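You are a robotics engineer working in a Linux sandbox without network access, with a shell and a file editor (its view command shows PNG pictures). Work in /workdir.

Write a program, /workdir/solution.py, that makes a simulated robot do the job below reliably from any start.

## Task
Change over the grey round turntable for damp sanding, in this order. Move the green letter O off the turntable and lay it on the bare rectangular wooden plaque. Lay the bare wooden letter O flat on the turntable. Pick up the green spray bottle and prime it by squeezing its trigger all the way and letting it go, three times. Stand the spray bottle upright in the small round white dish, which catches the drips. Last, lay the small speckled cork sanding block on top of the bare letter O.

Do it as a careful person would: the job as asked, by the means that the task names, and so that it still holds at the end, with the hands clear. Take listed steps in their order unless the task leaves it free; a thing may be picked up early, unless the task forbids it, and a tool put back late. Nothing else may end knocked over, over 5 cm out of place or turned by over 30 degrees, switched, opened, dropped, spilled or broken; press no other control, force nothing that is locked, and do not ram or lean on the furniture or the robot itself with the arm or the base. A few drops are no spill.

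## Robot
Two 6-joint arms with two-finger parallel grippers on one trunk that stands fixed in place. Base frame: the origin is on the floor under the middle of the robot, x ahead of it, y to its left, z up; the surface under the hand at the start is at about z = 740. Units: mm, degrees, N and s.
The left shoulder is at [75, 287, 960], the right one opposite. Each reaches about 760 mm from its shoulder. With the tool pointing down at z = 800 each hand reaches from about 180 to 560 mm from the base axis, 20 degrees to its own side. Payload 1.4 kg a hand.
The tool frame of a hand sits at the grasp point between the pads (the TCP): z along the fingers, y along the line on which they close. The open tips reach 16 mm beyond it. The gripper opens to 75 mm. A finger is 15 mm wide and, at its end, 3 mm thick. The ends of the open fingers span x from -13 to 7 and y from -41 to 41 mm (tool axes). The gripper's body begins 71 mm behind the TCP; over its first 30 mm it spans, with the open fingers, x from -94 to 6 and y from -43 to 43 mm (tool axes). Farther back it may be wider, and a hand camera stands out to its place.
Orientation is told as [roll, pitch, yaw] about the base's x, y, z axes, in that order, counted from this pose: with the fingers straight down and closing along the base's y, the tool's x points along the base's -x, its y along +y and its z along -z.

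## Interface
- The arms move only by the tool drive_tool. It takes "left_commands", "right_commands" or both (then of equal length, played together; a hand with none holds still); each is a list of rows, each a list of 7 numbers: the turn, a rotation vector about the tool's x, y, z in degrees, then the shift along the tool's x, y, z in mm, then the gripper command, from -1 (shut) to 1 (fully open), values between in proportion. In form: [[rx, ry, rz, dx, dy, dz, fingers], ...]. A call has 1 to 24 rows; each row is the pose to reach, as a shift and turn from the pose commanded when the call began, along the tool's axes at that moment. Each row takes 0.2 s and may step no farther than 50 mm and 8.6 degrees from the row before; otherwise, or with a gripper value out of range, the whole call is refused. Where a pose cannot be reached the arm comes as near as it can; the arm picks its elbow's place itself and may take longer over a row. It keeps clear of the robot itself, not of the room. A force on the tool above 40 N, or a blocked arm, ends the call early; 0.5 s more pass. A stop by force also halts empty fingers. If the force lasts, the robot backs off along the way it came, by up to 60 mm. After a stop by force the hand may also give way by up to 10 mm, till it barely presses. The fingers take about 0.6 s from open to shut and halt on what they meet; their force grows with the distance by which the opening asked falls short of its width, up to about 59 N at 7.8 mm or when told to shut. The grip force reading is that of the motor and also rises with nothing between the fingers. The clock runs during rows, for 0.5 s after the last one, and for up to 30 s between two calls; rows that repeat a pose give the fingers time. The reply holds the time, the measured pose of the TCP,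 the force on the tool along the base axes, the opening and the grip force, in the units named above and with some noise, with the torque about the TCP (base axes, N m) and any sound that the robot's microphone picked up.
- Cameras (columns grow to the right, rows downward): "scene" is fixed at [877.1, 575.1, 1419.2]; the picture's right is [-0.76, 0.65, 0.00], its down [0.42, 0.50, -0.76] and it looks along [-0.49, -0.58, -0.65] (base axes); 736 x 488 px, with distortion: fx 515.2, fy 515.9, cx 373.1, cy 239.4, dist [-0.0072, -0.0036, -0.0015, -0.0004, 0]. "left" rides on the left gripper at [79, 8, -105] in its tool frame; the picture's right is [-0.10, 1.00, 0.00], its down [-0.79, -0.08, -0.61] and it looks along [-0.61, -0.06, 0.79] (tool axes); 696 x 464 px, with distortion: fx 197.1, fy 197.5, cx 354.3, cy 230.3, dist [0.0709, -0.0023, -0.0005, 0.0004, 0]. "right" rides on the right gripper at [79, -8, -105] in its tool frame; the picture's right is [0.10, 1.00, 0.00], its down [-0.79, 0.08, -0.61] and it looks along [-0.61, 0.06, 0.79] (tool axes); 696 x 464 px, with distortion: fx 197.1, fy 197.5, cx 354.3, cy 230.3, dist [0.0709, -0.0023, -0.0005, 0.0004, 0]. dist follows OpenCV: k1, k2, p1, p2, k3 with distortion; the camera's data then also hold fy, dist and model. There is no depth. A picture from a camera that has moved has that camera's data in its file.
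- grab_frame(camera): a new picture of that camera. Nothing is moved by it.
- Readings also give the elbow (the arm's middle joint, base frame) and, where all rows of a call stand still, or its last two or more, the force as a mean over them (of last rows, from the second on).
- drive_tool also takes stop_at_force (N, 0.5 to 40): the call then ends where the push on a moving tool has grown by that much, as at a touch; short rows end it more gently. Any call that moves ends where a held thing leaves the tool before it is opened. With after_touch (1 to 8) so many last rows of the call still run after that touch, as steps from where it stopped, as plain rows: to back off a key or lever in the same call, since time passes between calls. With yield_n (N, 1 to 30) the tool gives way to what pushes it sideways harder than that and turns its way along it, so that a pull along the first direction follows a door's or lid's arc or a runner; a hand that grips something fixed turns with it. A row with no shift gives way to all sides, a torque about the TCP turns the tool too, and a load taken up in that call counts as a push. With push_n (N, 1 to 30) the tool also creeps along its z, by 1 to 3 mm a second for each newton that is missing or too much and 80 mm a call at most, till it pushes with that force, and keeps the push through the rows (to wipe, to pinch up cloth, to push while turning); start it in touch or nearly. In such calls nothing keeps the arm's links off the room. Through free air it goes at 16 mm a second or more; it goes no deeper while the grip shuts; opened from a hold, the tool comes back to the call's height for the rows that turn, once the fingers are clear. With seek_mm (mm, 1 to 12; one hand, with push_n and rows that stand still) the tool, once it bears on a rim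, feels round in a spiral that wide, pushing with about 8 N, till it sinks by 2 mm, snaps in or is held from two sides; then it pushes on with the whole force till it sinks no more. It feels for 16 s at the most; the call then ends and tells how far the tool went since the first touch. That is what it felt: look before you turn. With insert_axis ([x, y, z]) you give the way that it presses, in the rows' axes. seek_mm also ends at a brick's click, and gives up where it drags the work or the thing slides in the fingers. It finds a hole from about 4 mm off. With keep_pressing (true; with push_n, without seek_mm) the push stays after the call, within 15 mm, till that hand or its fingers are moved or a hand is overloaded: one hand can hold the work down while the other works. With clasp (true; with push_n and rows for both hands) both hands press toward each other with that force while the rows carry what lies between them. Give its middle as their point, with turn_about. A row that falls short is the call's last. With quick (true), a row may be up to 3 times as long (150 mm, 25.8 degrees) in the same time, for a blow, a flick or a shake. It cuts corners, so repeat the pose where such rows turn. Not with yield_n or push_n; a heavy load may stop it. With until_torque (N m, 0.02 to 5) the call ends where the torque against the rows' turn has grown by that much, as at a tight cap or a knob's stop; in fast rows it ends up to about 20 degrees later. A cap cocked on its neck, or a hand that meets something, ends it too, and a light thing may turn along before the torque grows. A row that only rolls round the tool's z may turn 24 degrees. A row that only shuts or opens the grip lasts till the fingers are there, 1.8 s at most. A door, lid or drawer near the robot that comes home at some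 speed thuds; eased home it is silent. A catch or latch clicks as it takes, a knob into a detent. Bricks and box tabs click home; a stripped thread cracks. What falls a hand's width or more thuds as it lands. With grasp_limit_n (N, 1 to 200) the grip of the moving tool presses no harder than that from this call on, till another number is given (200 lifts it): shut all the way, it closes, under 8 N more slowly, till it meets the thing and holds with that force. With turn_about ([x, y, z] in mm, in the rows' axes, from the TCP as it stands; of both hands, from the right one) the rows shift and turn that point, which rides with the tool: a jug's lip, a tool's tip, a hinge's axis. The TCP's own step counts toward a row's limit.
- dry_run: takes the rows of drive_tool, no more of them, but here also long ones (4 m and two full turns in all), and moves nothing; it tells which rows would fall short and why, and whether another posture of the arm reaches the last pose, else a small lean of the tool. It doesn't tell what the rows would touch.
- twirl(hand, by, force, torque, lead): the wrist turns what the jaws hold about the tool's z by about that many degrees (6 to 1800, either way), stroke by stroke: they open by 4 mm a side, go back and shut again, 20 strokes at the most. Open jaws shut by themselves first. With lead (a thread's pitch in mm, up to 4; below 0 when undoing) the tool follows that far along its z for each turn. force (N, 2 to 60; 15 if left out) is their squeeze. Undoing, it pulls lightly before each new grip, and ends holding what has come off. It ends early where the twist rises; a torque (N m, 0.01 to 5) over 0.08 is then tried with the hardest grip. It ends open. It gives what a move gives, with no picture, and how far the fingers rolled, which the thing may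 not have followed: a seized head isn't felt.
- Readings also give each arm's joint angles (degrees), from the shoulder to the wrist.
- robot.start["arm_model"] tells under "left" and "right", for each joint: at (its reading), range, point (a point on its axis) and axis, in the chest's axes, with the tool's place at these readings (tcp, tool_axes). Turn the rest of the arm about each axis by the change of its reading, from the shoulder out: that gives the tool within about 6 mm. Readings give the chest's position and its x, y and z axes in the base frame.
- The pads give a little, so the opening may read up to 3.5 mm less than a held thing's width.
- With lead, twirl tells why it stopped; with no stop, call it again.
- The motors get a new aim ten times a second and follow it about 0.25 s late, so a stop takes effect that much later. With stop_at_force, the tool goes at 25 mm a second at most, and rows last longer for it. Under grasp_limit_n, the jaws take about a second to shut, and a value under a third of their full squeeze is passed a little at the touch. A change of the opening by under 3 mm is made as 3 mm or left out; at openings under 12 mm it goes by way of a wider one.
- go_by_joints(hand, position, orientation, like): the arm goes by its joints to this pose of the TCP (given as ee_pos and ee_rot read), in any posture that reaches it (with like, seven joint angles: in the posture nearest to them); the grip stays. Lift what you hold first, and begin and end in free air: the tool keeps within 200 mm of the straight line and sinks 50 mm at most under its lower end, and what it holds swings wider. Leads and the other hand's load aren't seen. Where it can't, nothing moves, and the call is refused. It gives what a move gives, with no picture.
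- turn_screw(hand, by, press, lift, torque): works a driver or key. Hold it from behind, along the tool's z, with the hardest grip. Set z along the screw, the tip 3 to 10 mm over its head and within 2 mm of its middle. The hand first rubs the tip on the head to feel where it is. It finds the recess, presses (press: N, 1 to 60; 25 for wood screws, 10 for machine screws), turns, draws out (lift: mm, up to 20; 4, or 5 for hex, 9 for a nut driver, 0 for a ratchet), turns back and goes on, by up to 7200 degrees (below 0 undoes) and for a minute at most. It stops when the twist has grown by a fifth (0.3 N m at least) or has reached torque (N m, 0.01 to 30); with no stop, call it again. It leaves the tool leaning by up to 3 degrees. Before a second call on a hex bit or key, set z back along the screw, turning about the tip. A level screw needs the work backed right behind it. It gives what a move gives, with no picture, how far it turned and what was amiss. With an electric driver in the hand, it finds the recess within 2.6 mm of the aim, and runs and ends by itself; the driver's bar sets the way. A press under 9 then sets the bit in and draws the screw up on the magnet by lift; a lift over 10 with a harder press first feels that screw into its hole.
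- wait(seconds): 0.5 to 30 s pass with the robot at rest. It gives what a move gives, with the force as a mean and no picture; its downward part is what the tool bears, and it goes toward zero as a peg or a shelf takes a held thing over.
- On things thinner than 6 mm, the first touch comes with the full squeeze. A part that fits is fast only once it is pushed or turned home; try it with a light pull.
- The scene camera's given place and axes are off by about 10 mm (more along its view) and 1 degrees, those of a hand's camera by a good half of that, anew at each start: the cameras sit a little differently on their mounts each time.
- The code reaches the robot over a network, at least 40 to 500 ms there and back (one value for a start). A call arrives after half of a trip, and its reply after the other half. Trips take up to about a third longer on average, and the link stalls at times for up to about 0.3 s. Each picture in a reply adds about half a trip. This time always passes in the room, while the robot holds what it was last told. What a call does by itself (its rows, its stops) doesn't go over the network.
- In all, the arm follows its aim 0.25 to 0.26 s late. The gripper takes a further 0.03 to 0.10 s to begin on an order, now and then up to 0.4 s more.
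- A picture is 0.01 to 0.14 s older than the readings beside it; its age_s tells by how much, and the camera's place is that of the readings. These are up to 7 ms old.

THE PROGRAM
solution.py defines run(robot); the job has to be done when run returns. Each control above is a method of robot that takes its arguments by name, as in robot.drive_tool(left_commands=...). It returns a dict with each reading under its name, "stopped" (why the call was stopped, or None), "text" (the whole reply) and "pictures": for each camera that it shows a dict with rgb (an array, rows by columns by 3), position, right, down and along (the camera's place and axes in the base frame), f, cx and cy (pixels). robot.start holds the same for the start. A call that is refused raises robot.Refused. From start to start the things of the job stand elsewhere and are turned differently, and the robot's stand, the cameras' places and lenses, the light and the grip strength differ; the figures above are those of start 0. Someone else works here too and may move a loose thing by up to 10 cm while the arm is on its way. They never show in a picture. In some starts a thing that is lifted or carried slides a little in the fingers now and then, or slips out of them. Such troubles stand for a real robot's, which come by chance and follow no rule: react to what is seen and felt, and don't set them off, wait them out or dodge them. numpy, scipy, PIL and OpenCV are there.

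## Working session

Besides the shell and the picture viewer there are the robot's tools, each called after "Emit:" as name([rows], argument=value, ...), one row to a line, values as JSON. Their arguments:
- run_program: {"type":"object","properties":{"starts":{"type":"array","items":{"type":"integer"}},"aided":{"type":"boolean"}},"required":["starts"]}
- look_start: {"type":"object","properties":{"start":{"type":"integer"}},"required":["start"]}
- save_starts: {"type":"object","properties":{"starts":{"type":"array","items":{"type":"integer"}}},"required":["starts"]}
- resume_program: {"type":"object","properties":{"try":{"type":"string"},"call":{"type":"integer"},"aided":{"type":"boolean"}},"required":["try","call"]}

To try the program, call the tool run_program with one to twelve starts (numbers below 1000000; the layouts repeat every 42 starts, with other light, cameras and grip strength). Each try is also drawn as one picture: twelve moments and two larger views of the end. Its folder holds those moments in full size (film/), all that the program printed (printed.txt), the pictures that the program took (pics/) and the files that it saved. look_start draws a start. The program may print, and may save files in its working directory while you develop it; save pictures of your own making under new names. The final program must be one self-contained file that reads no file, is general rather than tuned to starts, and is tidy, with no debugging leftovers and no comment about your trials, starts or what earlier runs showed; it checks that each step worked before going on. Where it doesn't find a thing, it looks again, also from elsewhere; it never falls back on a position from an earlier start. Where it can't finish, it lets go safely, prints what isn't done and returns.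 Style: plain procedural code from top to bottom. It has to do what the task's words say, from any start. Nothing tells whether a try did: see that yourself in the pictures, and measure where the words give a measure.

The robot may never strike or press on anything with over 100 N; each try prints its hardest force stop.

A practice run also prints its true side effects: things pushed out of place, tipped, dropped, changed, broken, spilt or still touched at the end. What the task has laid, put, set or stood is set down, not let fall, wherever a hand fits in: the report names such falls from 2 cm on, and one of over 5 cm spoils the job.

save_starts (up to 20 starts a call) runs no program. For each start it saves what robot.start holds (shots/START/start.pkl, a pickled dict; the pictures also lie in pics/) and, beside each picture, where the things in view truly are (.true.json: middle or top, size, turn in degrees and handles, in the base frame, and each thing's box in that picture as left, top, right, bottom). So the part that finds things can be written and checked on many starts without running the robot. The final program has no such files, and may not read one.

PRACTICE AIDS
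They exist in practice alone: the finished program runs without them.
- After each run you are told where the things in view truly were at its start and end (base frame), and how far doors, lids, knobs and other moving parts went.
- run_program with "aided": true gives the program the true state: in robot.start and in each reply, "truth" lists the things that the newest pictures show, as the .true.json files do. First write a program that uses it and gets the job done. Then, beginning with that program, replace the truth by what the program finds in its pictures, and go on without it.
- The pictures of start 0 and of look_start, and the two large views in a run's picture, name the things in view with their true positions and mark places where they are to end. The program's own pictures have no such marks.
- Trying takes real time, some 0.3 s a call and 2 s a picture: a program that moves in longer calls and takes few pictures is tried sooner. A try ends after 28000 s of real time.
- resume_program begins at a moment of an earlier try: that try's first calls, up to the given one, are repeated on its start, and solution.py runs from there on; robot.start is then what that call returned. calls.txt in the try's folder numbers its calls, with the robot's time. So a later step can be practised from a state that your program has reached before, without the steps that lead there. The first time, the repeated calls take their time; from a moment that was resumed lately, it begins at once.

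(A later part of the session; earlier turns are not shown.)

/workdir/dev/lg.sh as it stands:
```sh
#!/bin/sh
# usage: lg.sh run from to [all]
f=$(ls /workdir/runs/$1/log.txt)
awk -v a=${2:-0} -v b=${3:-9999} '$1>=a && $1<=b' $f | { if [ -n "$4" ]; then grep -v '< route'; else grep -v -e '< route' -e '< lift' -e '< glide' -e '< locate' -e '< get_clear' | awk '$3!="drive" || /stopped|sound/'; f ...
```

View /workdir/runs/057_start3070/film.png

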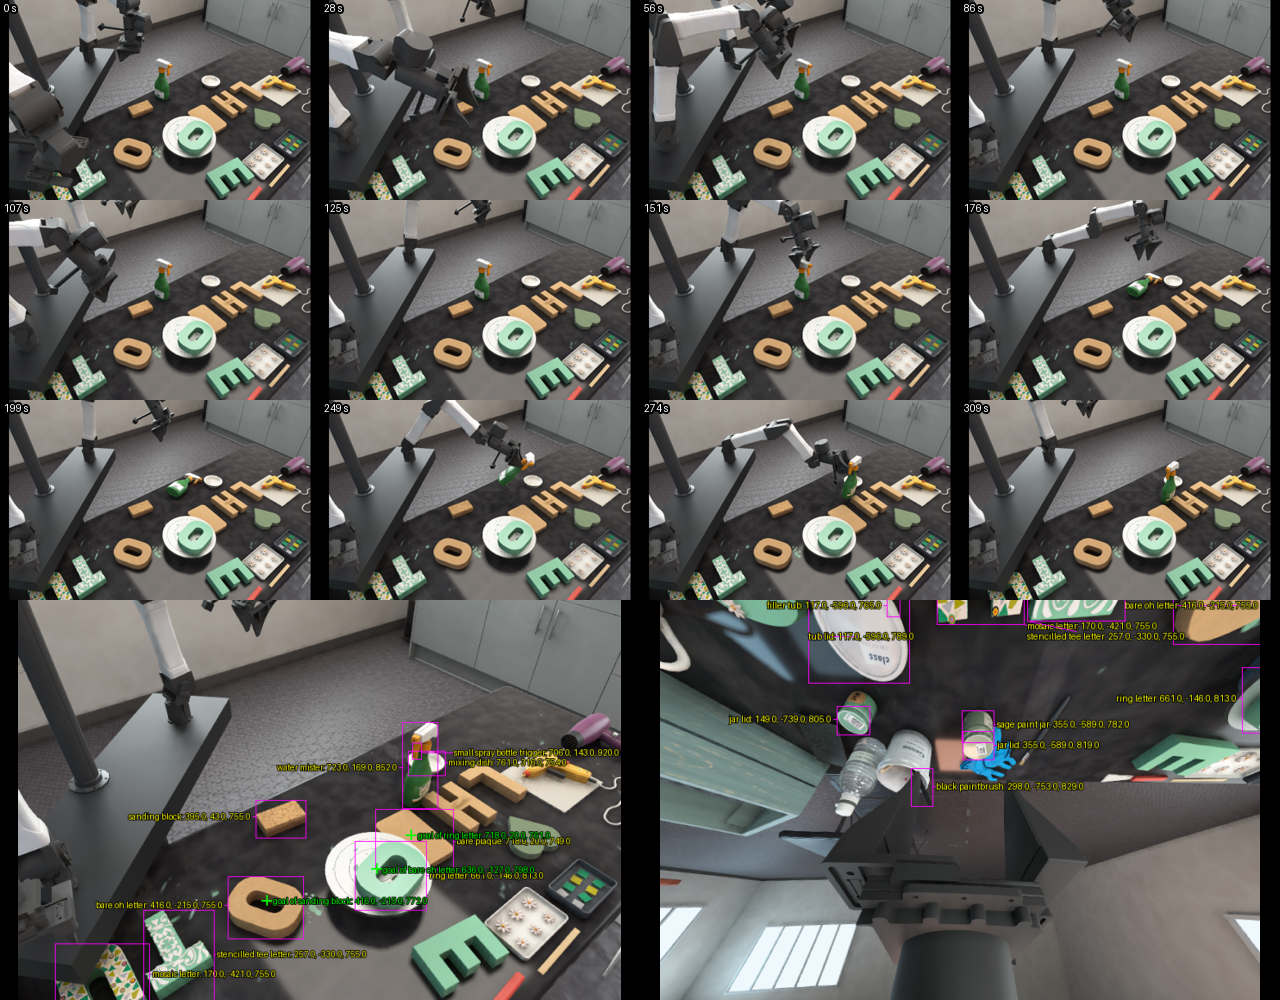

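```bash
cd /workdir; for s in 3070; do echo "=== $s"; n=$(grep -n "FORCED TOPPLE" runs/057_start$s/log.txt | cut -d: -f2 | awk '{print $1}'); W=190 dev/lg.sh 057_start$s $n 150 all; done
```

```text
=== 3070
156 263.6 < travel [left] [724.1 174.1 954.2] h-40 t105 miss [0.3 1.5 0.8]
158 264.8 look#45 scene bot | tur gre bot bar dis pla blo | (-1,3,-1) tur(1,0,3) bot(1,4,-1 t3/2)
160 266.8 look#46 scene | tur gre bot bar dis pla blo | (-1,3,-1) tur(1,0,3) bot(1,4,-1 t3/2)
167 273.5 look#47 scene bot | tur gre bot bar dis pla blo | (-1,3,-1) tur(1,0,3) bot(0,5,-1 t3/3)
167 273.5 < home_in [left] miss [-0.7 0.4 -0.3] 0.3deg
181 289.2 look#48 left bot | bot | (-1,3,-1) tur(2,0,3) bot(-2,4,1)
181 289.2 < set_down [left, bottle] True
184 293.2 look#49 scene bot | tur gre bot bar dis pla blo | (-1,3,-1) tur(1,0,3)
186 295.0 look#50 scene bot | tur gre bot bar dis pla blo | (-1,3,-1) tur(1,0,3)
190 309.3 < travel [left] [233.6 506.8 1050. ] h50 t20 miss [-4. -1.9 -4.2]
```

```bash
cd /workdir; for s in 3063 3064 3065; do echo "=== $s"; n=$(grep -n "FORCED TOPPLE" runs/057_start$s/log.txt | cut -d: -f2 | awk '{print $1}'); W=150 dev/lg.sh 057_start$s $n; done
```

```text
=== 3063
100 248.5 !! FORCED TOPPLE -1 [(np.float64(-2.894370496738288), 1), (np.float64(28.123209719357046), -1)]
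102 249.6 look#48 scene bot | tur gre bot bar dis pla blo | JUMP [bot] (3,-0,-0) bar(-3,-1,-1) bot(-2,-5,-4 t95/95)
104 257.0 < travel [left] [259.5 135.5 1017.5] h-22 t32 miss [-0.2 0.9 1. ]
106 258.1 look#49 left bot | tur gre bot bar pla | (3,-0,-0) bot(-2,-1,-1 t95/95)
108 259.6 look#50 scene bot | tur gre bot bar dis pla blo | (3,-0,-0) bot(-1,-1,-1 t95/95)
108 259.6 < plan [bottle] cost 0.2 left [440.8 137.8 761.1] h-116 t1 spot False
110 266.3 < travel [left] [441.5 139.3 839.1] h-116 t1 miss [-1.4 -0.3 1.9]
113 268.6 look#51 left bot | tur bot bar | (3,-0,-0) bot(-1,-1,-1 t95/95)
116 271.7 look#52 left bot | bot bar | (3,-0,-0) bot(-2,-4,-1 t95/97)
117 272.9 < home_in [left] miss [-1.7 -0.1 -1.2] 0.3deg
120 279.9 drive l 9 [434.7 136.4 907.7] w 0.0 f 46.2 [0.4 0.1 0. ] stopped in row 9 (left hand): the held thing left the tool; the comman 
120 279.9 !! lift RuntimeError(the bottle slipped out of the left hand)
120 279.9 !! pick RuntimeError(the bottle slipped out of the left hand)
122 281.0 look#53 scene bot | tur gre bot bar dis pla blo | JUMP [bot] (3,-0,-0) bot(-1,-5,-3 t95/94)
125 293.9 < travel [right] [275.1 31. 1027.2] h31 t35 miss [0.9 -0.6 -1.1]
127 295.0 look#54 right bot | tur gre bot bar dis pla blo | (3,-0,-0) bot(-1,-0,0 t95/95)
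129 296.6 look#55 scene bot | tur gre bot bar dis pla blo | (3,-0,-0) bot(-1,-0,0 t95/95)
129 296.6 < plan [bottle] cost 9.8 left [432.7 115.7 761.5] h-168 t5 spot False
132 305.7 < travel [right] [233.6 -506.8 1050. ] h-50 t20 miss [-0.3 0.8 0.5]
134 308.7 < travel [left] [439. 117. 839.3] h-168 t5 miss [3.8 -2. 1.8]
137 311.3 look#56 left bot | bot bar | (3,-0,-0) bot(-1,-1,0 t95/95)
140 314.3 look#57 left bot | bot bar | (3,-0,-0) bot(-1,-4,-0 t95/96)
140 314.3 < home_in [left] miss [0.5 1.9 1.1] 1.5deg
145 322.8 look#58 scene bot | tur gre bot bar dis pla blo | JUMP [bot] (3,-0,-0) bot(-0,2,2 t81/81)
145 322.8 < pick [left, bottle]
148 331.7 < travel [left] [448.8 181. 947.7] h-62 t81 miss [-0.9 1. -1.8]
150 332.8 look#59 scene bot | tur gre bot bar dis pla blo | (3,-0,-0) bot(-1,3,2 t1/1)
152 334.3 look#60 scene | tur gre bot bar dis pla blo | (3,-0,-0) bot(-1,3,2 t1/1)
155 337.3 look#61 scene bot | tur gre bot bar dis pla blo | (3,-0,-0) bot(-0,2,2 t1/0)
155 337.3 < home_in [left] miss [0.1 -0.4 0.1] 0.5deg
162 347.6 look#62 left bot | tur gre bot bar | (4,-0,-0)
162 347.6 < set_down [left, bottle] True
165 350.7 look#63 scene bot | tur gre bot bar dis pla blo | (3,-0,-0)
167 352.3 look#64 scene bot | tur gre bot bar dis pla blo | (3,-0,-0)
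170 360.4 < travel [left] [233.6 506.8 1050. ] h50 t20 miss [-0.1 -0.3 -1.6]
=== 3064
 50 116.9 !! FORCED TOPPLE 1 [(np.float64(-6.6703165202157875), 1), (np.float64(-11.576830659079707), -1)]
 52 118.1 look#20 scene bot | tur gre bot bar dis pla blo | JUMP [bot, dis] (3,1,-0) tur(0,0,3) bot(-2,1,-3 t95/96)
 54 128.7 < travel [left] [203.3 474. 1036.3] h70 t37 miss [-0.5 0.9 0.1]
 56 129.9 look#21 left bot | tur bot dis pla | (3,1,-0) tur(0,0,3) bot(1,1,0 t95/95)
 58 132.1 look#22 scene bot | tur gre bot bar dis pla blo | (3,1,-0) tur(0,0,3) bot(1,1,0 t95/95)
 58 132.1 < plan [bottle] cost 0.6 left [209.8 574.1 761. ] h167 t2 spot False
 60 138.1 < travel [left] [212.6 573.5 838.9] h167 t2 miss [1.2 -0. 1.3]
 63 140.5 look#23 left bot | bot dis | (3,1,-0) tur(0,0,3) bot(1,4,0 t95/96)
 66 144.3 look#24 left bot | bot dis | (3,1,-0) tur(0,0,3) bot(1,4,1 t95/96)
 66 144.3 < home_in [left] miss [-0.8 -1.1 -2.2] 0.5deg
 71 153.4 look#25 scene bot | tur gre bot bar dis pla blo | JUMP [bot] (3,1,-0) tur(0,0,3) bot(2,2,2 t65/66)
 71 153.4 < pick [left, bottle]
 73 159.7 < travel [left] [270.3 466.2 945.9] h96 t66 miss [2. -0. -1.6]
 75 160.9 look#26 scene bot | tur gre bot bar dis pla blo | (3,1,-0) tur(0,0,3) bot(0,0,2 t2/2)
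 77 162.9 look#27 scene | tur gre bot bar dis pla blo | (3,1,-0) tur(0,0,3) bot(1,0,2 t2/2)
 80 166.3 look#28 scene bot | tur gre bot bar dis pla blo | (3,1,-0) tur(0,0,3) bot(-0,0,1 t1/1)
 80 166.3 < home_in [left] miss [1.2 -1.1 0.2] 1.1deg
 87 177.3 look#29 left bot? | dis | (2,2,-0) tur(0,0,3) bot(1,4,1)
 87 177.3 < set_down [left, bottle] True
 90 184.3 look#30 scene bot | tur gre bot bar dis pla blo | (2,2,-0) tur(0,0,3)
 92 186.7 look#31 scene bot | tur gre bot bar dis pla blo | (2,2,-0) tur(0,0,3)
 95 196.0 < travel [left] [233.6 506.8 1050. ] h50 t20 miss [0.4 0.2 -0.9]
=== 3065
 55 111.0 !! FORCED TOPPLE -1 [(np.float64(-78.91399599498212), 1), (np.float64(14.529653823557336), -1)]
 58 114.6 look#20 scene bot | tur gre bot bar dis pla blo | JUMP [bot, dis] (4,-4,-0) bot(-1,-1,-3 t95/95)
 60 123.3 < travel [left] [316.3 400.1 1021.2] h42 t28 miss [0.1 0.3 0.5]
 62 124.4 look#21 left bot | tur bot dis pla | (5,-4,-0) bot(3,4,-1 t95/97)
 64 126.8 look#22 scene bot | tur gre bot bar dis pla blo | (5,-4,-0) bot(0,2,1 t95/96)
 64 126.8 < plan [bottle] cost 0.4 left [394. 451.8 762.2] h-67 t3 spot False
 66 131.7 < travel [left] [392.2 456.1 840. ] h-67 t3 miss [0.4 0.2 1.1]
 69 133.9 look#23 left bot | tur gre bot dis pla blo | (5,-4,-0) bot(0,2,1 t95/96)
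 72 137.2 look#24 left bot | gre bot dis pla blo | (5,-4,-0) bot(1,2,1 t95/96)
 72 137.2 < home_in [left] miss [-1. -0.8 -1.2] 0.2deg
 77 146.0 look#25 scene bot | tur gre bot bar dis pla blo | JUMP [bot] (5,-4,-0) bot(0,2,1 t75/74)
 77 146.0 < pick [left, bottle]
 79 152.9 < travel [left] [382. 394.3 941.8] h-31 t74 miss [-1.3 -0.7 -0.9]
 82 155.1 look#26 scene bot | tur gre bot bar dis pla blo | (5,-4,-0) bot(0,1,3 t1/1)
 84 157.1 look#27 scene | tur gre bot bar dis pla blo | (5,-4,-0) bot(0,1,2 t1/1)
 87 160.3 look#28 scene bot | tur gre bot bar dis pla blo | (4,-4,-0) bot(-0,0,2 t0/0)
 87 160.3 < home_in [left] miss [0.7 0.5 1.1] 0.4deg
 96 173.1 look#29 left bot | tur gre bot bar pla blo | (5,-4,-0)
 96 173.1 < set_down [left, bottle] True
 99 178.7 look#30 scene bot | tur gre bot bar dis pla blo | (5,-4,-0)
101 180.9 look#31 scene bot | tur gre bot bar dis pla blo | (5,-4,-0)
103 188.3 < travel [left] [233.6 506.8 1050. ] h50 t20 miss [-0.2 0.1 0.3]
```

```bash
cd /workdir; W=200 dev/lg.sh 057_start3070 60 156 all | grep -v "go_by" | head -120
```

```text
 60 133.3 look#32 scene bot | tur gre bot bar dis pla blo | (-2,3,-0) tur(2,0,3)
 60 133.3 < locate [bottle]
 60 133.3 < plan [bottle] cost 0.0 left [481.1 172.6 954.9] h-34 t25 spot False
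 62 139.4 drive l 17 [459. 187.3 1034.2] w 75.0 f 0.1 [-6.6 1.7 -3.7] 
 62 139.4 < travel [left] [453.8 191.3 1025.6] h-34 t25 miss [1. 0.9 -0.9]
 63 140.9 drive l 2 [459. 186.9 1034.3] w 70.0 f 0.1 [-4.2 1.5 -1.6] 
 65 142.2 look#33 left bot | tur gre bot bar dis pla blo | (-2,3,-0) tur(2,0,3)
 66 145.1 drive l 5 [470.1 173.1 1004.4] w 70.0 f 0.0 [0.9 0.1 1.8] 
 66 145.1 < glide [left] miss [1.3 -0.8 0.2] 0.5deg
 68 146.3 look#34 left bot | tur gre bot bar dis pla blo | (-2,3,-0) tur(2,-0,3)
 68 146.3 < home_in [left] miss [2.2 -1. -0.2] 0.7deg
 69 150.6 drive l 12 [484.9 164.1 957. ] w 70.0 f 0.2 [0.4 0.7 1.9] 
 69 150.6 < glide [left] miss [0.1 1.6 -6.2] 0.2deg
 70 151.8 drive l 2 [482.7 161.4 961.3] w 70.0 f 0.0 [0.7 0.5 -1.6] 
 70 151.8 < glide [left] miss [-2. -0.9 -1.8] 0.6deg
 71 153.3 drive l 2 [483.3 161.5 961.9] w 23.8 f 51.0 [1.5 0.7 0.8] 
 72 155.8 drive l 9 [483.1 161.2 1009.9] w 23.8 f 50.3 [-9.7 3.1 -10.8] 
 72 155.8 < lift [left]
 74 157.0 look#35 scene bot | tur gre bot bar dis pla blo | (-2,3,-0) tur(2,0,3) bot(0,0,2 t1/0)
 74 157.0 < pick [left, bottle]
 75 161.4 drive l 15 [540.3 246.2 949.9] w 23.8 f 51.0 [-10.8 -1.8 -7.8] 
 75 161.4 < glide [left] miss [0.8 -1.1 4.7] 0.4deg
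 76 163.2 drive l 2 [538.5 238.7 955.8] w 75.0 f 0.1 [-2.7 -0.5 -2.5] 
 77 165.8 drive l 9 [593.9 243.1 972.3] w 75.0 f 0.0 [-19.3 -3. -10.1] stopped in row 9 (left hand): the force on the tool passed its limit a 
 77 165.8 !! glide RuntimeError(the left arm stopped in row 9 (left hand): the force on the tool passed its limit at 40 N (the readings are from after the stop); the co
 78 166.9 drive l 9 [592.3 242.7 948.3] w 75.0 f 0.1 [3.6 0.6 -1.7] stopped in row 2 (left hand): the force on the tool passed its limit a 
 78 166.9 !! lift RuntimeError(the left arm stopped in row 2 (left hand): the force on the tool passed its limit at 40 N (the readings are from after the stop); the co
 78 166.9 !! get_clear RuntimeError(the left arm stopped in row 2 (left hand): the force on the tool passed its limit at 40 N (the readings are from after the stop); the co
 79 168.2 drive l 9 [596.5 241.8 952.5] w 75.0 f 0.0 [-1.8 -0.6 -0.5] stopped in row 4 (left hand): the force on the tool passed its limit a 
 79 168.2 !! lift RuntimeError(the left arm stopped in row 4 (left hand): the force on the tool passed its limit at 40 N (the readings are from after the stop); the co
 79 168.2 !! get_clear RuntimeError(the left arm stopped in row 4 (left hand): the force on the tool passed its limit at 40 N (the readings are from after the stop); the co
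 80 169.4 drive l 9 [597.6 242.1 922.3] w 75.0 f 0.0 [11. 1.8 1.3] stopped in row 3 (left hand): the force on the tool passed its limit a 
 80 169.4 !! lift RuntimeError(the left arm stopped in row 3 (left hand): the force on the tool passed its limit at 40 N (the readings are from after the stop); the co
 80 169.4 !! get_clear RuntimeError(the left arm stopped in row 3 (left hand): the force on the tool passed its limit at 40 N (the readings are from after the stop); the co
 81 172.0 drive l 9 [595. 258.4 981.7] w 75.0 f 0.0 [-9. -2.4 -4.4] 
 81 172.0 < lift [left]
 81 172.0 < get_clear []
 82 173.5 wait r 0 [227.7 -522.5 1056.2] w 75.0 f 0.0 [-0.7 0.5 0.2] stopped (left hand): the force on the tool passed its limit at 40 N (t 
 85 175.9 look#36 scene bot | tur gre bot bar dis pla blo | JUMP [bot, dis] (-1,3,-1) tur(1,0,3) bot(0,8,-4 t95/95)
 85 175.9 < locate [bottle]
 87 185.6 drive l 18 [424.1 211.7 1027.3] w 75.0 f 0.0 [4.1 -1.3 2.8] 
 87 185.6 < travel [left] [421.8 222. 1015. ] h3 t33 miss [-0.3 -0.7 1.8]
 89 186.8 look#37 left bot | tur gre bot dis pla blo | (-2,3,-1) tur(1,-0,3) bot(0,3,0 t95/95)
 91 188.8 look#38 scene bot | tur gre bot bar dis pla blo | (-2,3,-1) tur(1,0,3) bot(0,3,0 t95/95)
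 91 188.8 < locate [bottle]
 91 188.8 < plan [bottle] cost inf None False spot False
 91 188.8 < get_clear []
 93 191.6 look#39 scene bot | tur gre bot bar dis pla blo | (-2,3,-1) tur(1,0,3) bot(0,3,0 t95/95)
 93 191.6 < locate [bottle]
 95 195.9 drive l 8 [464.9 320.9 1026.1] w 75.0 f 0.1 [-5.3 -1.8 -3. ] 
 95 195.9 < travel [left] [460.9 323.2 1017.3] h-5 t31 miss [-0.7 -0.1 -0.7]
 97 197.1 look#40 left bot | tur gre bot dis pla blo | (-2,3,-1) tur(1,-0,3) bot(0,2,0 t95/95)
 99 199.0 look#41 scene bot | tur gre bot bar dis pla blo | (-2,3,-1) tur(2,0,3) bot(0,2,0 t95/95)
 99 199.0 < locate [bottle]
 99 199.0 < plan [bottle] cost 30.8 left [610.2 300.9 760.6] h29 t15 spot False
101 205.7 drive l 18 [614.2 299. 826.7] w 75.0 f 0.1 [-15.1 -0.7 -0.2] 
101 205.7 < travel [left] [610.2 300.9 820.6] h29 t15 miss [-0.5 1.1 1.4]
102 207.0 drive l 2 [615.2 297.9 826. ] w 52.1 f 0.0 [-8.5 0.3 -0.4] 
104 208.2 look#42 left bot | bot dis | (-2,3,-1) tur(2,0,3) bot(0,3,0 t95/95)
105 210.4 drive l 3 [615.4 298.2 800.3] w 52.1 f 0.1 [-11.4 -1.4 0.7] 
105 210.4 < glide [left] miss [-0.8 0.9 -2.3] 0.7deg
107 211.6 look#43 left bot | bot dis | (-2,3,-1) tur(2,0,3) bot(0,3,0 t95/95)
107 211.6 < home_in [left] miss [-0.8 0.2 -2.1] 0.5deg
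108 214.8 drive l 9 [615.5 298.8 767.2] w 52.1 f 0.1 [0.1 -0.2 3.3] 
108 214.8 < glide [left] miss [-0.6 1.1 -0.4] 0.2deg
109 216.1 drive l 2 [615.3 298.4 766.8] w 27.7 f 51.3 [4.8 -0.3 2.6] 
110 218.8 drive l 10 [605.9 299.7 892.8] w 27.7 f 51.2 [-3.7 -0.3 -5.4] 
110 218.8 < lift [left]
112 221.4 wait r 0 [227.7 -522.5 1056.2] w 75.0 f 0.1 [0.2 0.1 0.1] stopped (left hand): the force on the tool passed its limit at 40 N (t 
115 223.8 look#44 scene bot | tur gre bot bar dis pla blo | (-1,3,-1) bot(0,-7,7 t96/96)
115 223.8 < pick [left, bottle]
156 263.6 < travel [left] [724.1 174.1 954.2] h-40 t105 miss [0.3 1.5 0.8]
```

```bash
cd /workdir; ls; ls src dev | head -150; wc -l src/*.py; tail -30 dev/wrap.py; cat dev/mk.sh
```

```text
dev
pics
runs
shots
solution.py
src
src_v1
src_v2
src_v3
src_v4
src_v5
src_v6
src_v7
src_v8
src_v9
start0
tab.py
dev:
b
cam0.py
campose.pkl
ed.py
errdata.pkl
exp_seat.py
explore1.py
explore2.py
explore3.py
explore4.py
final_v4.py
final_v9.py
fitlog.py
kin0.py
lag.py
lg.sh
load.py
mk.sh
mont.py
mounts.pkl
p1.py
p2.py
p3.py
plan0.py
scenecams.pkl
snap.py
stats.py
t1.py
t10.py
t11.py
t12.py
t13.py
t14.py
t15.py
t16.py
t17.py
t18.py
t19.py
t2.py
t20.py
t21.py
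t22.py
t23.py
t3.py
t30.py
t32.py
t4.py
t40.py
t5.py
t50.py
t51.py
t52.py
t53.py
t6.py
t7.py
t8.py
t9.py
top.py
vis0.py
w
wrap.py

src:
a_geometry.py
b_belief.py
c_vision.py
d_plan.py
e_motion.py
f_job.py
  273 src/a_geometry.py
  131 src/b_belief.py
  427 src/c_vision.py
  329 src/d_plan.py
  414 src/e_motion.py
  373 src/f_job.py
 1947 total
    n=held(world,hand); fr=sys._getframe(1)
    if _EARLY.get(n) and fr.f_code.co_name=='set_down' and fr.f_locals['target']:
        _EARLY[n]-=1; _log('!! FORCED EARLY',n); raise RuntimeError(f"the {n} met something before it was down")
    _let_go(world,hand,T)
_TOPPLE=1   # 1: topple test only, 2: topple at first bottle pick within the whole job
def _topple(world,hand):
    _T['toppled']=True
    B=level(thing_pose(world,'bottle'),TABLE); opts=[]
    rng=np.random.default_rng(int(abs(B[0,3]*7)))
    for s in (1,-1):
        L=pose([0,0,24])@B@pose([0,-s*25,0],turn('x',s*90))
        P=apply(L,LOADS['bottle'])
        opts.append((min(20,distance(obstacles(world,'bottle'),P).min(),clutter_gap(world,P).min())-max(0,charted(world['off table'],P).max()-60)/3+rng.uniform(0,10),s))
    s=max(opts)[1]
    G=pose([0,0,12])@B@pose([0,0,0],turn('x',s*27))@inv(world['belief']['place']['bottle'])
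    glide(world,hand,G); count_as_put_down(world,'bottle'); set_fingers(world,hand,75)
    glide(world,hand,raised(tool_pose(world,hand),70)); world['dropped'].add('bottle')
    _log('!! FORCED TOPPLE',s,opts)
    raise RuntimeError('the bottle was toppled for practice')
_pick=pick
def pick(world,hand,name,grasp):
    _pick(world,hand,name,grasp)
    if _TOPPLE and name=='bottle' and not _T.get('toppled'): _topple(world,hand)
def _test(world):
    if not _T.get('toppled'):
        locate(world,'bottle'); take(world,'bottle',cheapest_laying(world,'bottle',free_spots(world,'bottle')))
    put_down_all(world)
    locate(world,'bottle')
    if lean_of(thing_pose(world,'bottle'))>10: raise RuntimeError('still down')
if _TOPPLE==1: STEPS=STEPS[:1]+[('topple test',_test)]
#!/bin/sh
cd /workdir; if [ "$1" = final ]; then cat src/[a-f]_*.py > solution.py; else cat src/[a-f]_*.py dev/wrap.py > solution.py; fi; python -c "import solution" && wc -l solution.py
```

```bash
cd /workdir; diff -u <(cat src_v9/*.py) <(cat src/*.py)
```

```text
--- /dev/fd/63	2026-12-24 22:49:58.333503763 +0000
+++ /dev/fd/62	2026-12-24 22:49:58.333503763 +0000
@@ -285,6 +285,7 @@
 ARM_DRIFT = [0.07, 0.07, 0.07, 0.17, 0.15, 0.17, 0.6, 0.6, 0.6, 0, 0, 0, 0, 0, 0]
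 RESTING = [10, 10, 0.5, 0.3, 0.3, 8]
 LEANING = [5, 5, 1, 4, 4, 8]
+TOPPLED = [8, 8, 3, 6, 6, 8]
 REST_DRIFT = [0.4, 0.4, 0, 0, 0, 0.3]
 GRIPPED = [5, 2, 5, 3, 5, 3]
 GRIP_DRIFT = [1, 0.3, 1, 0.5, 1.5, 0.5]
@@ -310,7 +311,9 @@
 
 def doubt_at_rest(name, T):
     """How closely a guessed place holds. A bottle may lean, unless it stands on the table."""
-    return LEANING if name == "bottle" and T[2, 3] > TABLE + 5 else RESTING
+    if name != "bottle" or T[2, 3] < TABLE + 5:
+        return RESTING
+    return TOPPLED if lean_of(T) > 45 else LEANING
 
 
 def without(belief, name):
@@ -604,6 +607,8 @@
 FIELD = pose([-120, -840, 0])[:3, 3] + CELL * np.moveaxis(np.mgrid[:18 * TILE, :28 * TILE, :1][..., 0], 0, -1)
 HEADINGS = {"turntable": [0], "dish": [0], "bottle": range(0, 360, 30),
             **dict.fromkeys(["green O", "bare O", "plaque", "block"], range(0, 180, 12))}
+STANCES = {name: pose([0, 0, 0], turn("z", headings)) for name, headings in HEADINGS.items()}
+FALLEN = pose([0, 0, 24], turn("xz", list(product((90, -90), range(0, 360, 10))))) @ pose([0, 0, -80])
 SURE = {"turntable": 0.38, "green O": 0.42, "bottle": 0.33, "bare O": 0.47, "dish": 0.46, "plaque": 0.48, "block": 0.48}
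 LIKELY = 0.55  # the part of such a merit that bears out a place where a thing is expected
 COARSEST = 4.0  # mm a pixel, beyond which a picture is not searched
@@ -615,12 +620,12 @@
     return chart[cell[..., 0], cell[..., 1]]
 
 
-def candidates(belief, view, name, near):
-    """The poses, tile by tile over the table, at which a thing's outline suits the picture best."""
+def candidates(belief, view, name, stances, near):
+    """The poses, tile by tile over the table, at which a thing's outline in one of some stances suits a picture."""
     camera = camera_pose(view, belief)
     spots = FIELD + ground(belief, name, FIELD)[..., None] * UP
     body = SHAPES[name][0]
-    middle = spots + (body["low"] + body["high"]) / 2 * UP
+    middle = spots + apply(stances[0], (body["low"] + body["high"])[None] / 2) * UP
     pixels = project(view, apply(inv(camera), middle))
     suits = cv2.blur(suiting(view, body["colour"], pixels) * in_frame(view, pixels), (13, 13))
     others = [(other, T) for other, T in belief["place"].items()
@@ -628,13 +633,12 @@
     allowed = (suits > 0.25) & (distance(others, spots + 25 * UP) > 8)
     allowed &= norm(spots - camera[:3, 3], axis=-1) < COARSEST * view["focal"][0]
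     if near is not None:
-        allowed &= norm(FIELD[..., :2] - near[:2], axis=-1) < 170
+        allowed &= norm(FIELD[..., :2] - near[:2], axis=-1) < 170 + norm(stances[0, :3, 3])
     tiles = np.c_[np.argwhere(allowed) // TILE, spots[allowed][:, 2]]
     found = []
     for tile in np.unique(tiles, axis=0):
         places = spots[allowed][(tiles == tile).all(1)]
-        for heading in HEADINGS[name]:
-            spun = pose([0, 0, 0], turn("z", heading))
+        for spun in stances:
             points, normals, crease, colour = outline(name, apply(inv(spun), camera[None, :3, 3] - places.mean(0))[0])
             rim = np.flatnonzero(~crease)
             rim = rim[::1 + len(rim) // 80]
@@ -707,10 +711,13 @@
         return max(found, key=lambda item: item[0])
     if place is not None:
         found.append(try_place(belief, view, name, place, doubt_at_rest(name, place), True))
-    if max(quality for quality, _ in found) < SURE[name] + 0.12:
-        for T in candidates(without(belief, name), view, name, None if anywhere or place is None else place[:3, 3]):
-            quality, T = try_place(belief, view, name, T, doubt_at_rest(name, T))
-            found.append((quality - 0.12 * (charted(world["clutter gap"], T[:3, 3]) < 0), T))
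+    near = None if anywhere or place is None else place[:3, 3]
+    may_be_down = name == "bottle" and bool(world["touched"])
+    for stances, enough in [(STANCES[name], SURE[name] + 0.12)] + [(FALLEN, SURE[name])] * may_be_down:
+        if max(quality for quality, _ in found) < enough:
+            for T in candidates(without(belief, name), view, name, stances, near):
+                quality, T = try_place(belief, view, name, T, doubt_at_rest(name, T))
+                found.append((quality - 0.12 * (charted(world["clutter gap"], T[:3, 3]) < 0), T))
     return max(found, key=lambda item: item[0])
 
 
@@ -960,14 +967,27 @@
         yield pinch([x, 0, 223], heading, tilt, 25)[0], ((x + 2) / 10) ** 2 + 2 * ramp(abs(tilt - 30), 15, 45)
 
 
+def neck_grasps():
+    """Across the neck of a fallen bottle from a broad side, in the ways that keep clear of its head and shoulder."""
+    for side, askew, (tilt, roll) in product((90, -90), (-24, -12, 0, 12, 24), ((50, 180), (63, 180), (76, 180),
+                                                                                (90, 180), (96, 0), (108, 0))):
+        if abs(askew) < 20 or tilt not in (50, 96):
+            yield pointing([0, 0, 148], side + askew, tilt, roll) @ pose([4, 0, -2]), (askew / 12) ** 2
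+
+
 def gather(grasps):
     return tuple(np.array(column) for column in zip(*grasps))
 
 
 GRASPS = {"green O": gather(letter_grasps()), "bare O": gather(letter_grasps()), "block": gather(block_grasps()),
-          "bottle": gather(bottle_grasps())}
+          "bottle": gather(bottle_grasps()), "neck": gather(neck_grasps())}
 WIDTHS = {"green O": 36, "bare O": 36, "block": 62, "bottle": 26}
-OPENINGS = {"green O": 64, "bare O": 64, "block": 75, "bottle": 70}
+OPENINGS = {"green O": 64, "bare O": 64, "block": 75, "bottle": 70, "neck": 52}
+
+
+def taken_as(world, name):
+    """The kind of grasp that a thing needs: its own, or for a bottle that has fallen over, that of the neck."""
+    return "neck" if name == "bottle" and lean_of(thing_pose(world, name)) > 45 else name
 
 
 def squared(grasps):
@@ -1018,11 +1038,11 @@
     return poses[cost < 6], cost[cost < 6]
 
 
-def spots_out_of_the_way(world):
-    """Free spots for the bottle, which cost the more the nearer they are to the arms' ways to the other things."""
-    poses, cost = free_spots(world, "bottle")
-    ways = np.array([(1 - share) * np.array([60, 300 * side]) + share * thing_pose(world, name)[:2, 3]
-                     for side in SIDE.values() for name in ("turntable", "plaque", "bare O")
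+def spots_out_of_the_way(world, name):
+    """Free spots for a thing, which cost the more the nearer they are to the arms' ways to the other things."""
+    poses, cost = free_spots(world, name)
+    ways = np.array([(1 - share) * np.array([60, 300 * side]) + share * thing_pose(world, other)[:2, 3]
+                     for side in SIDE.values() for other in ("turntable", "plaque", "bare O")
                      for share in (0.5, 0.65, 0.8, 1)])
     cost = cost + 20 * ramp(norm(poses[:, None, :2, 3] - ways, axis=-1).min(1), 230, 60)
     cost = cost + 5 * ramp(norm(poses[:, :2, 3] - thing_pose(world, "dish")[:2, 3], axis=1), 180, 100)
@@ -1046,8 +1066,8 @@
     onward_cost(hand, grasps) tells what that use costs. Returns the whole cost, the hand, its grasp
     and the spot to go to first, if any.
     """
-    now, solids, opening = world["belief"]["place"][name], obstacles(world, name), OPENINGS[name]
-    grasps, grasp_cost = GRASPS[name]
+    now, solids, kind = world["belief"]["place"][name], obstacles(world, name), taken_as(world, name)
+    (grasps, grasp_cost), opening = GRASPS[kind], OPENINGS[kind]
     holds = squared(grasps)
     distrust = sum(8 * ramp(np.max(apart(grasps, failed), 0), 25, 0) for failed in world["failed grasps"][name])
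     taking = {hand: grasp_cost + distrust + posture_cost(world, hand, now @ grasps, opening, solids) for hand in SIDE}
@@ -1578,7 +1598,7 @@
 def pick(world, hand, name, grasp):
     """Grips a thing and lifts it. The hand comes from above, or along its fingers to see more of a tall thing."""
     park(world, OTHER[hand])
-    planned, opening = thing_pose(world, name), OPENINGS[name]
+    planned, opening = thing_pose(world, name), OPENINGS[taken_as(world, name)]
     way = -1.3 * (planned @ grasp)[:3, 2]
     if name != "bottle" or posture_cost(world, hand, planned @ grasp, 75, obstacles(world, name), HOVER * way) > 12:
         way = UP
@@ -1600,7 +1620,7 @@
     world["taken at"][hand], world["attempts"] = tool_pose(world, hand), 0
     hold = inv(squared(inv(thing_pose(world, name)) @ tool_pose(world, hand)))
     world["belief"] = with_thing(world["belief"], name, hold, GRIPPED, hand)
-    lift(world, hand, HOVER - 10)
+    lift(world, hand, HOVER - 10 if taken_as(world, name) == name else 150)
     world["failed grasps"][name].pop()
     look(world, "scene" if name == "bottle" else hand, [name])
 
@@ -1666,12 +1686,14 @@
 
 
 def let_go(world, hand, T=None):
-    """Takes the strain out of the arm, so that it does not spring, then opens the fingers and rises."""
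+    """Takes the strain out of the arm, so that it does not spring, then opens the fingers and draws them away."""
     name = held(world, hand)
+    under_head = name == "bottle" and inv(world["belief"]["place"][name])[2, 3] < 175
     count_as_put_down(world, name, T)
     drive(world, hand, [forward(hand, world["angles"][hand])[0]] * 2)
-    set_fingers(world, hand, min(75, world["width"][hand] + (40 if name == "bottle" else 20)))
-    glide(world, hand, raised(tool_pose(world, hand), HOVER))
+    set_fingers(world, hand, min(75, world["width"][hand] + (40 if name == "bottle" and not under_head else 20)))
+    tool = tool_pose(world, hand)
+    glide(world, hand, tool @ pose(-HOVER * UP) if under_head else raised(tool, HOVER))
     look(world, hand, [name])
 
 
@@ -1715,15 +1737,27 @@
     raise RuntimeError(f"no grasp of the {name} will do")
 
 
-def stand_bottle_aside(world):
-    """Stands the bottle, which has to be moved later anyway, out of the arms' ways."""
+def stand_bottle(world, find_spots):
+    """Stands the bottle on the best of some spots."""
     locate(world, "bottle")
-    spots = spots_out_of_the_way(world)
+    spots = find_spots(world, "bottle")
     hand = take(world, "bottle", cheapest_laying(world, "bottle", spots))
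     put_aside(world, hand, "bottle", best_end(world, hand, "bottle", spots, 0.002))
     locate(world, "bottle")
 
 
+def right_bottle(world):
+    """Stands the bottle up again if it has fallen over, which a hand's camera has to bear out."""
+    if "bottle" not in world["touched"] or any(world["belief"]["holder"].values()):
+        return
+    locate(world, "bottle")
+    if taken_as(world, "bottle") == "neck":
+        middle = thing_pose(world, "bottle") @ pose(120 * UP)
+        study(world, go_and_see(world, SIDE, nearness([middle], 70))[0], ["bottle"])
+    if taken_as(world, "bottle") == "neck":
+        stand_bottle(world, free_spots)
+
+
 def push_on(world, name, target):
     """Pushes an O that had to be laid well short of its target's middle farther on."""
     gain, hand, first, last, pushed = best_push(world, name, target)
@@ -1767,8 +1801,9 @@
         locate(world, target, name)
         if rests_on(world, name, target):
             return
-        if "bottle" not in world["touched"] and bottle_in_the_way(world, name, target):
-            stand_bottle_aside(world)
+        if not (world["strokes"] or world["bottle aside"]) and bottle_in_the_way(world, name, target):
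+            stand_bottle(world, spots_out_of_the_way)
+            world["bottle aside"] = True
         hand = take(world, name, cheapest_laying(world, name, goals(world, name, target)))
     if not set_down(world, hand, name, lambda: goals(world, name, target, fine=True), target):
         put_aside(world, hand, name)
@@ -1850,6 +1885,7 @@
         try:
             if count:
                 get_clear(world)
+                right_bottle(world)
             step(world, *arguments)
             return True
         except (RuntimeError, ValueError, world["robot"].Refused) as trouble:
@@ -1879,7 +1915,7 @@
     pictures = robot.start["pictures"]
     world = {"robot": robot, "belief": first_belief(), "angles": {}, "width": {}, "aim": aims,
              "opening": dict.fromkeys(SIDE, 75), "parked": set(), "touched": set(), "dropped": set(),
-             "passed": set(), "taken at": {}, "attempts": 0, "strokes": 0,
+             "passed": set(), "taken at": {}, "attempts": 0, "strokes": 0, "bottle aside": False,
              "aim off": {name: np.zeros(3) for name in THINGS},
              "mount": {hand: inv(aims[hand]) @ picture_pose(pictures[hand]) for hand in SIDE},
              "layings": dict.fromkeys(THINGS, 0), "credit": dict.fromkeys(THINGS, 0),
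```

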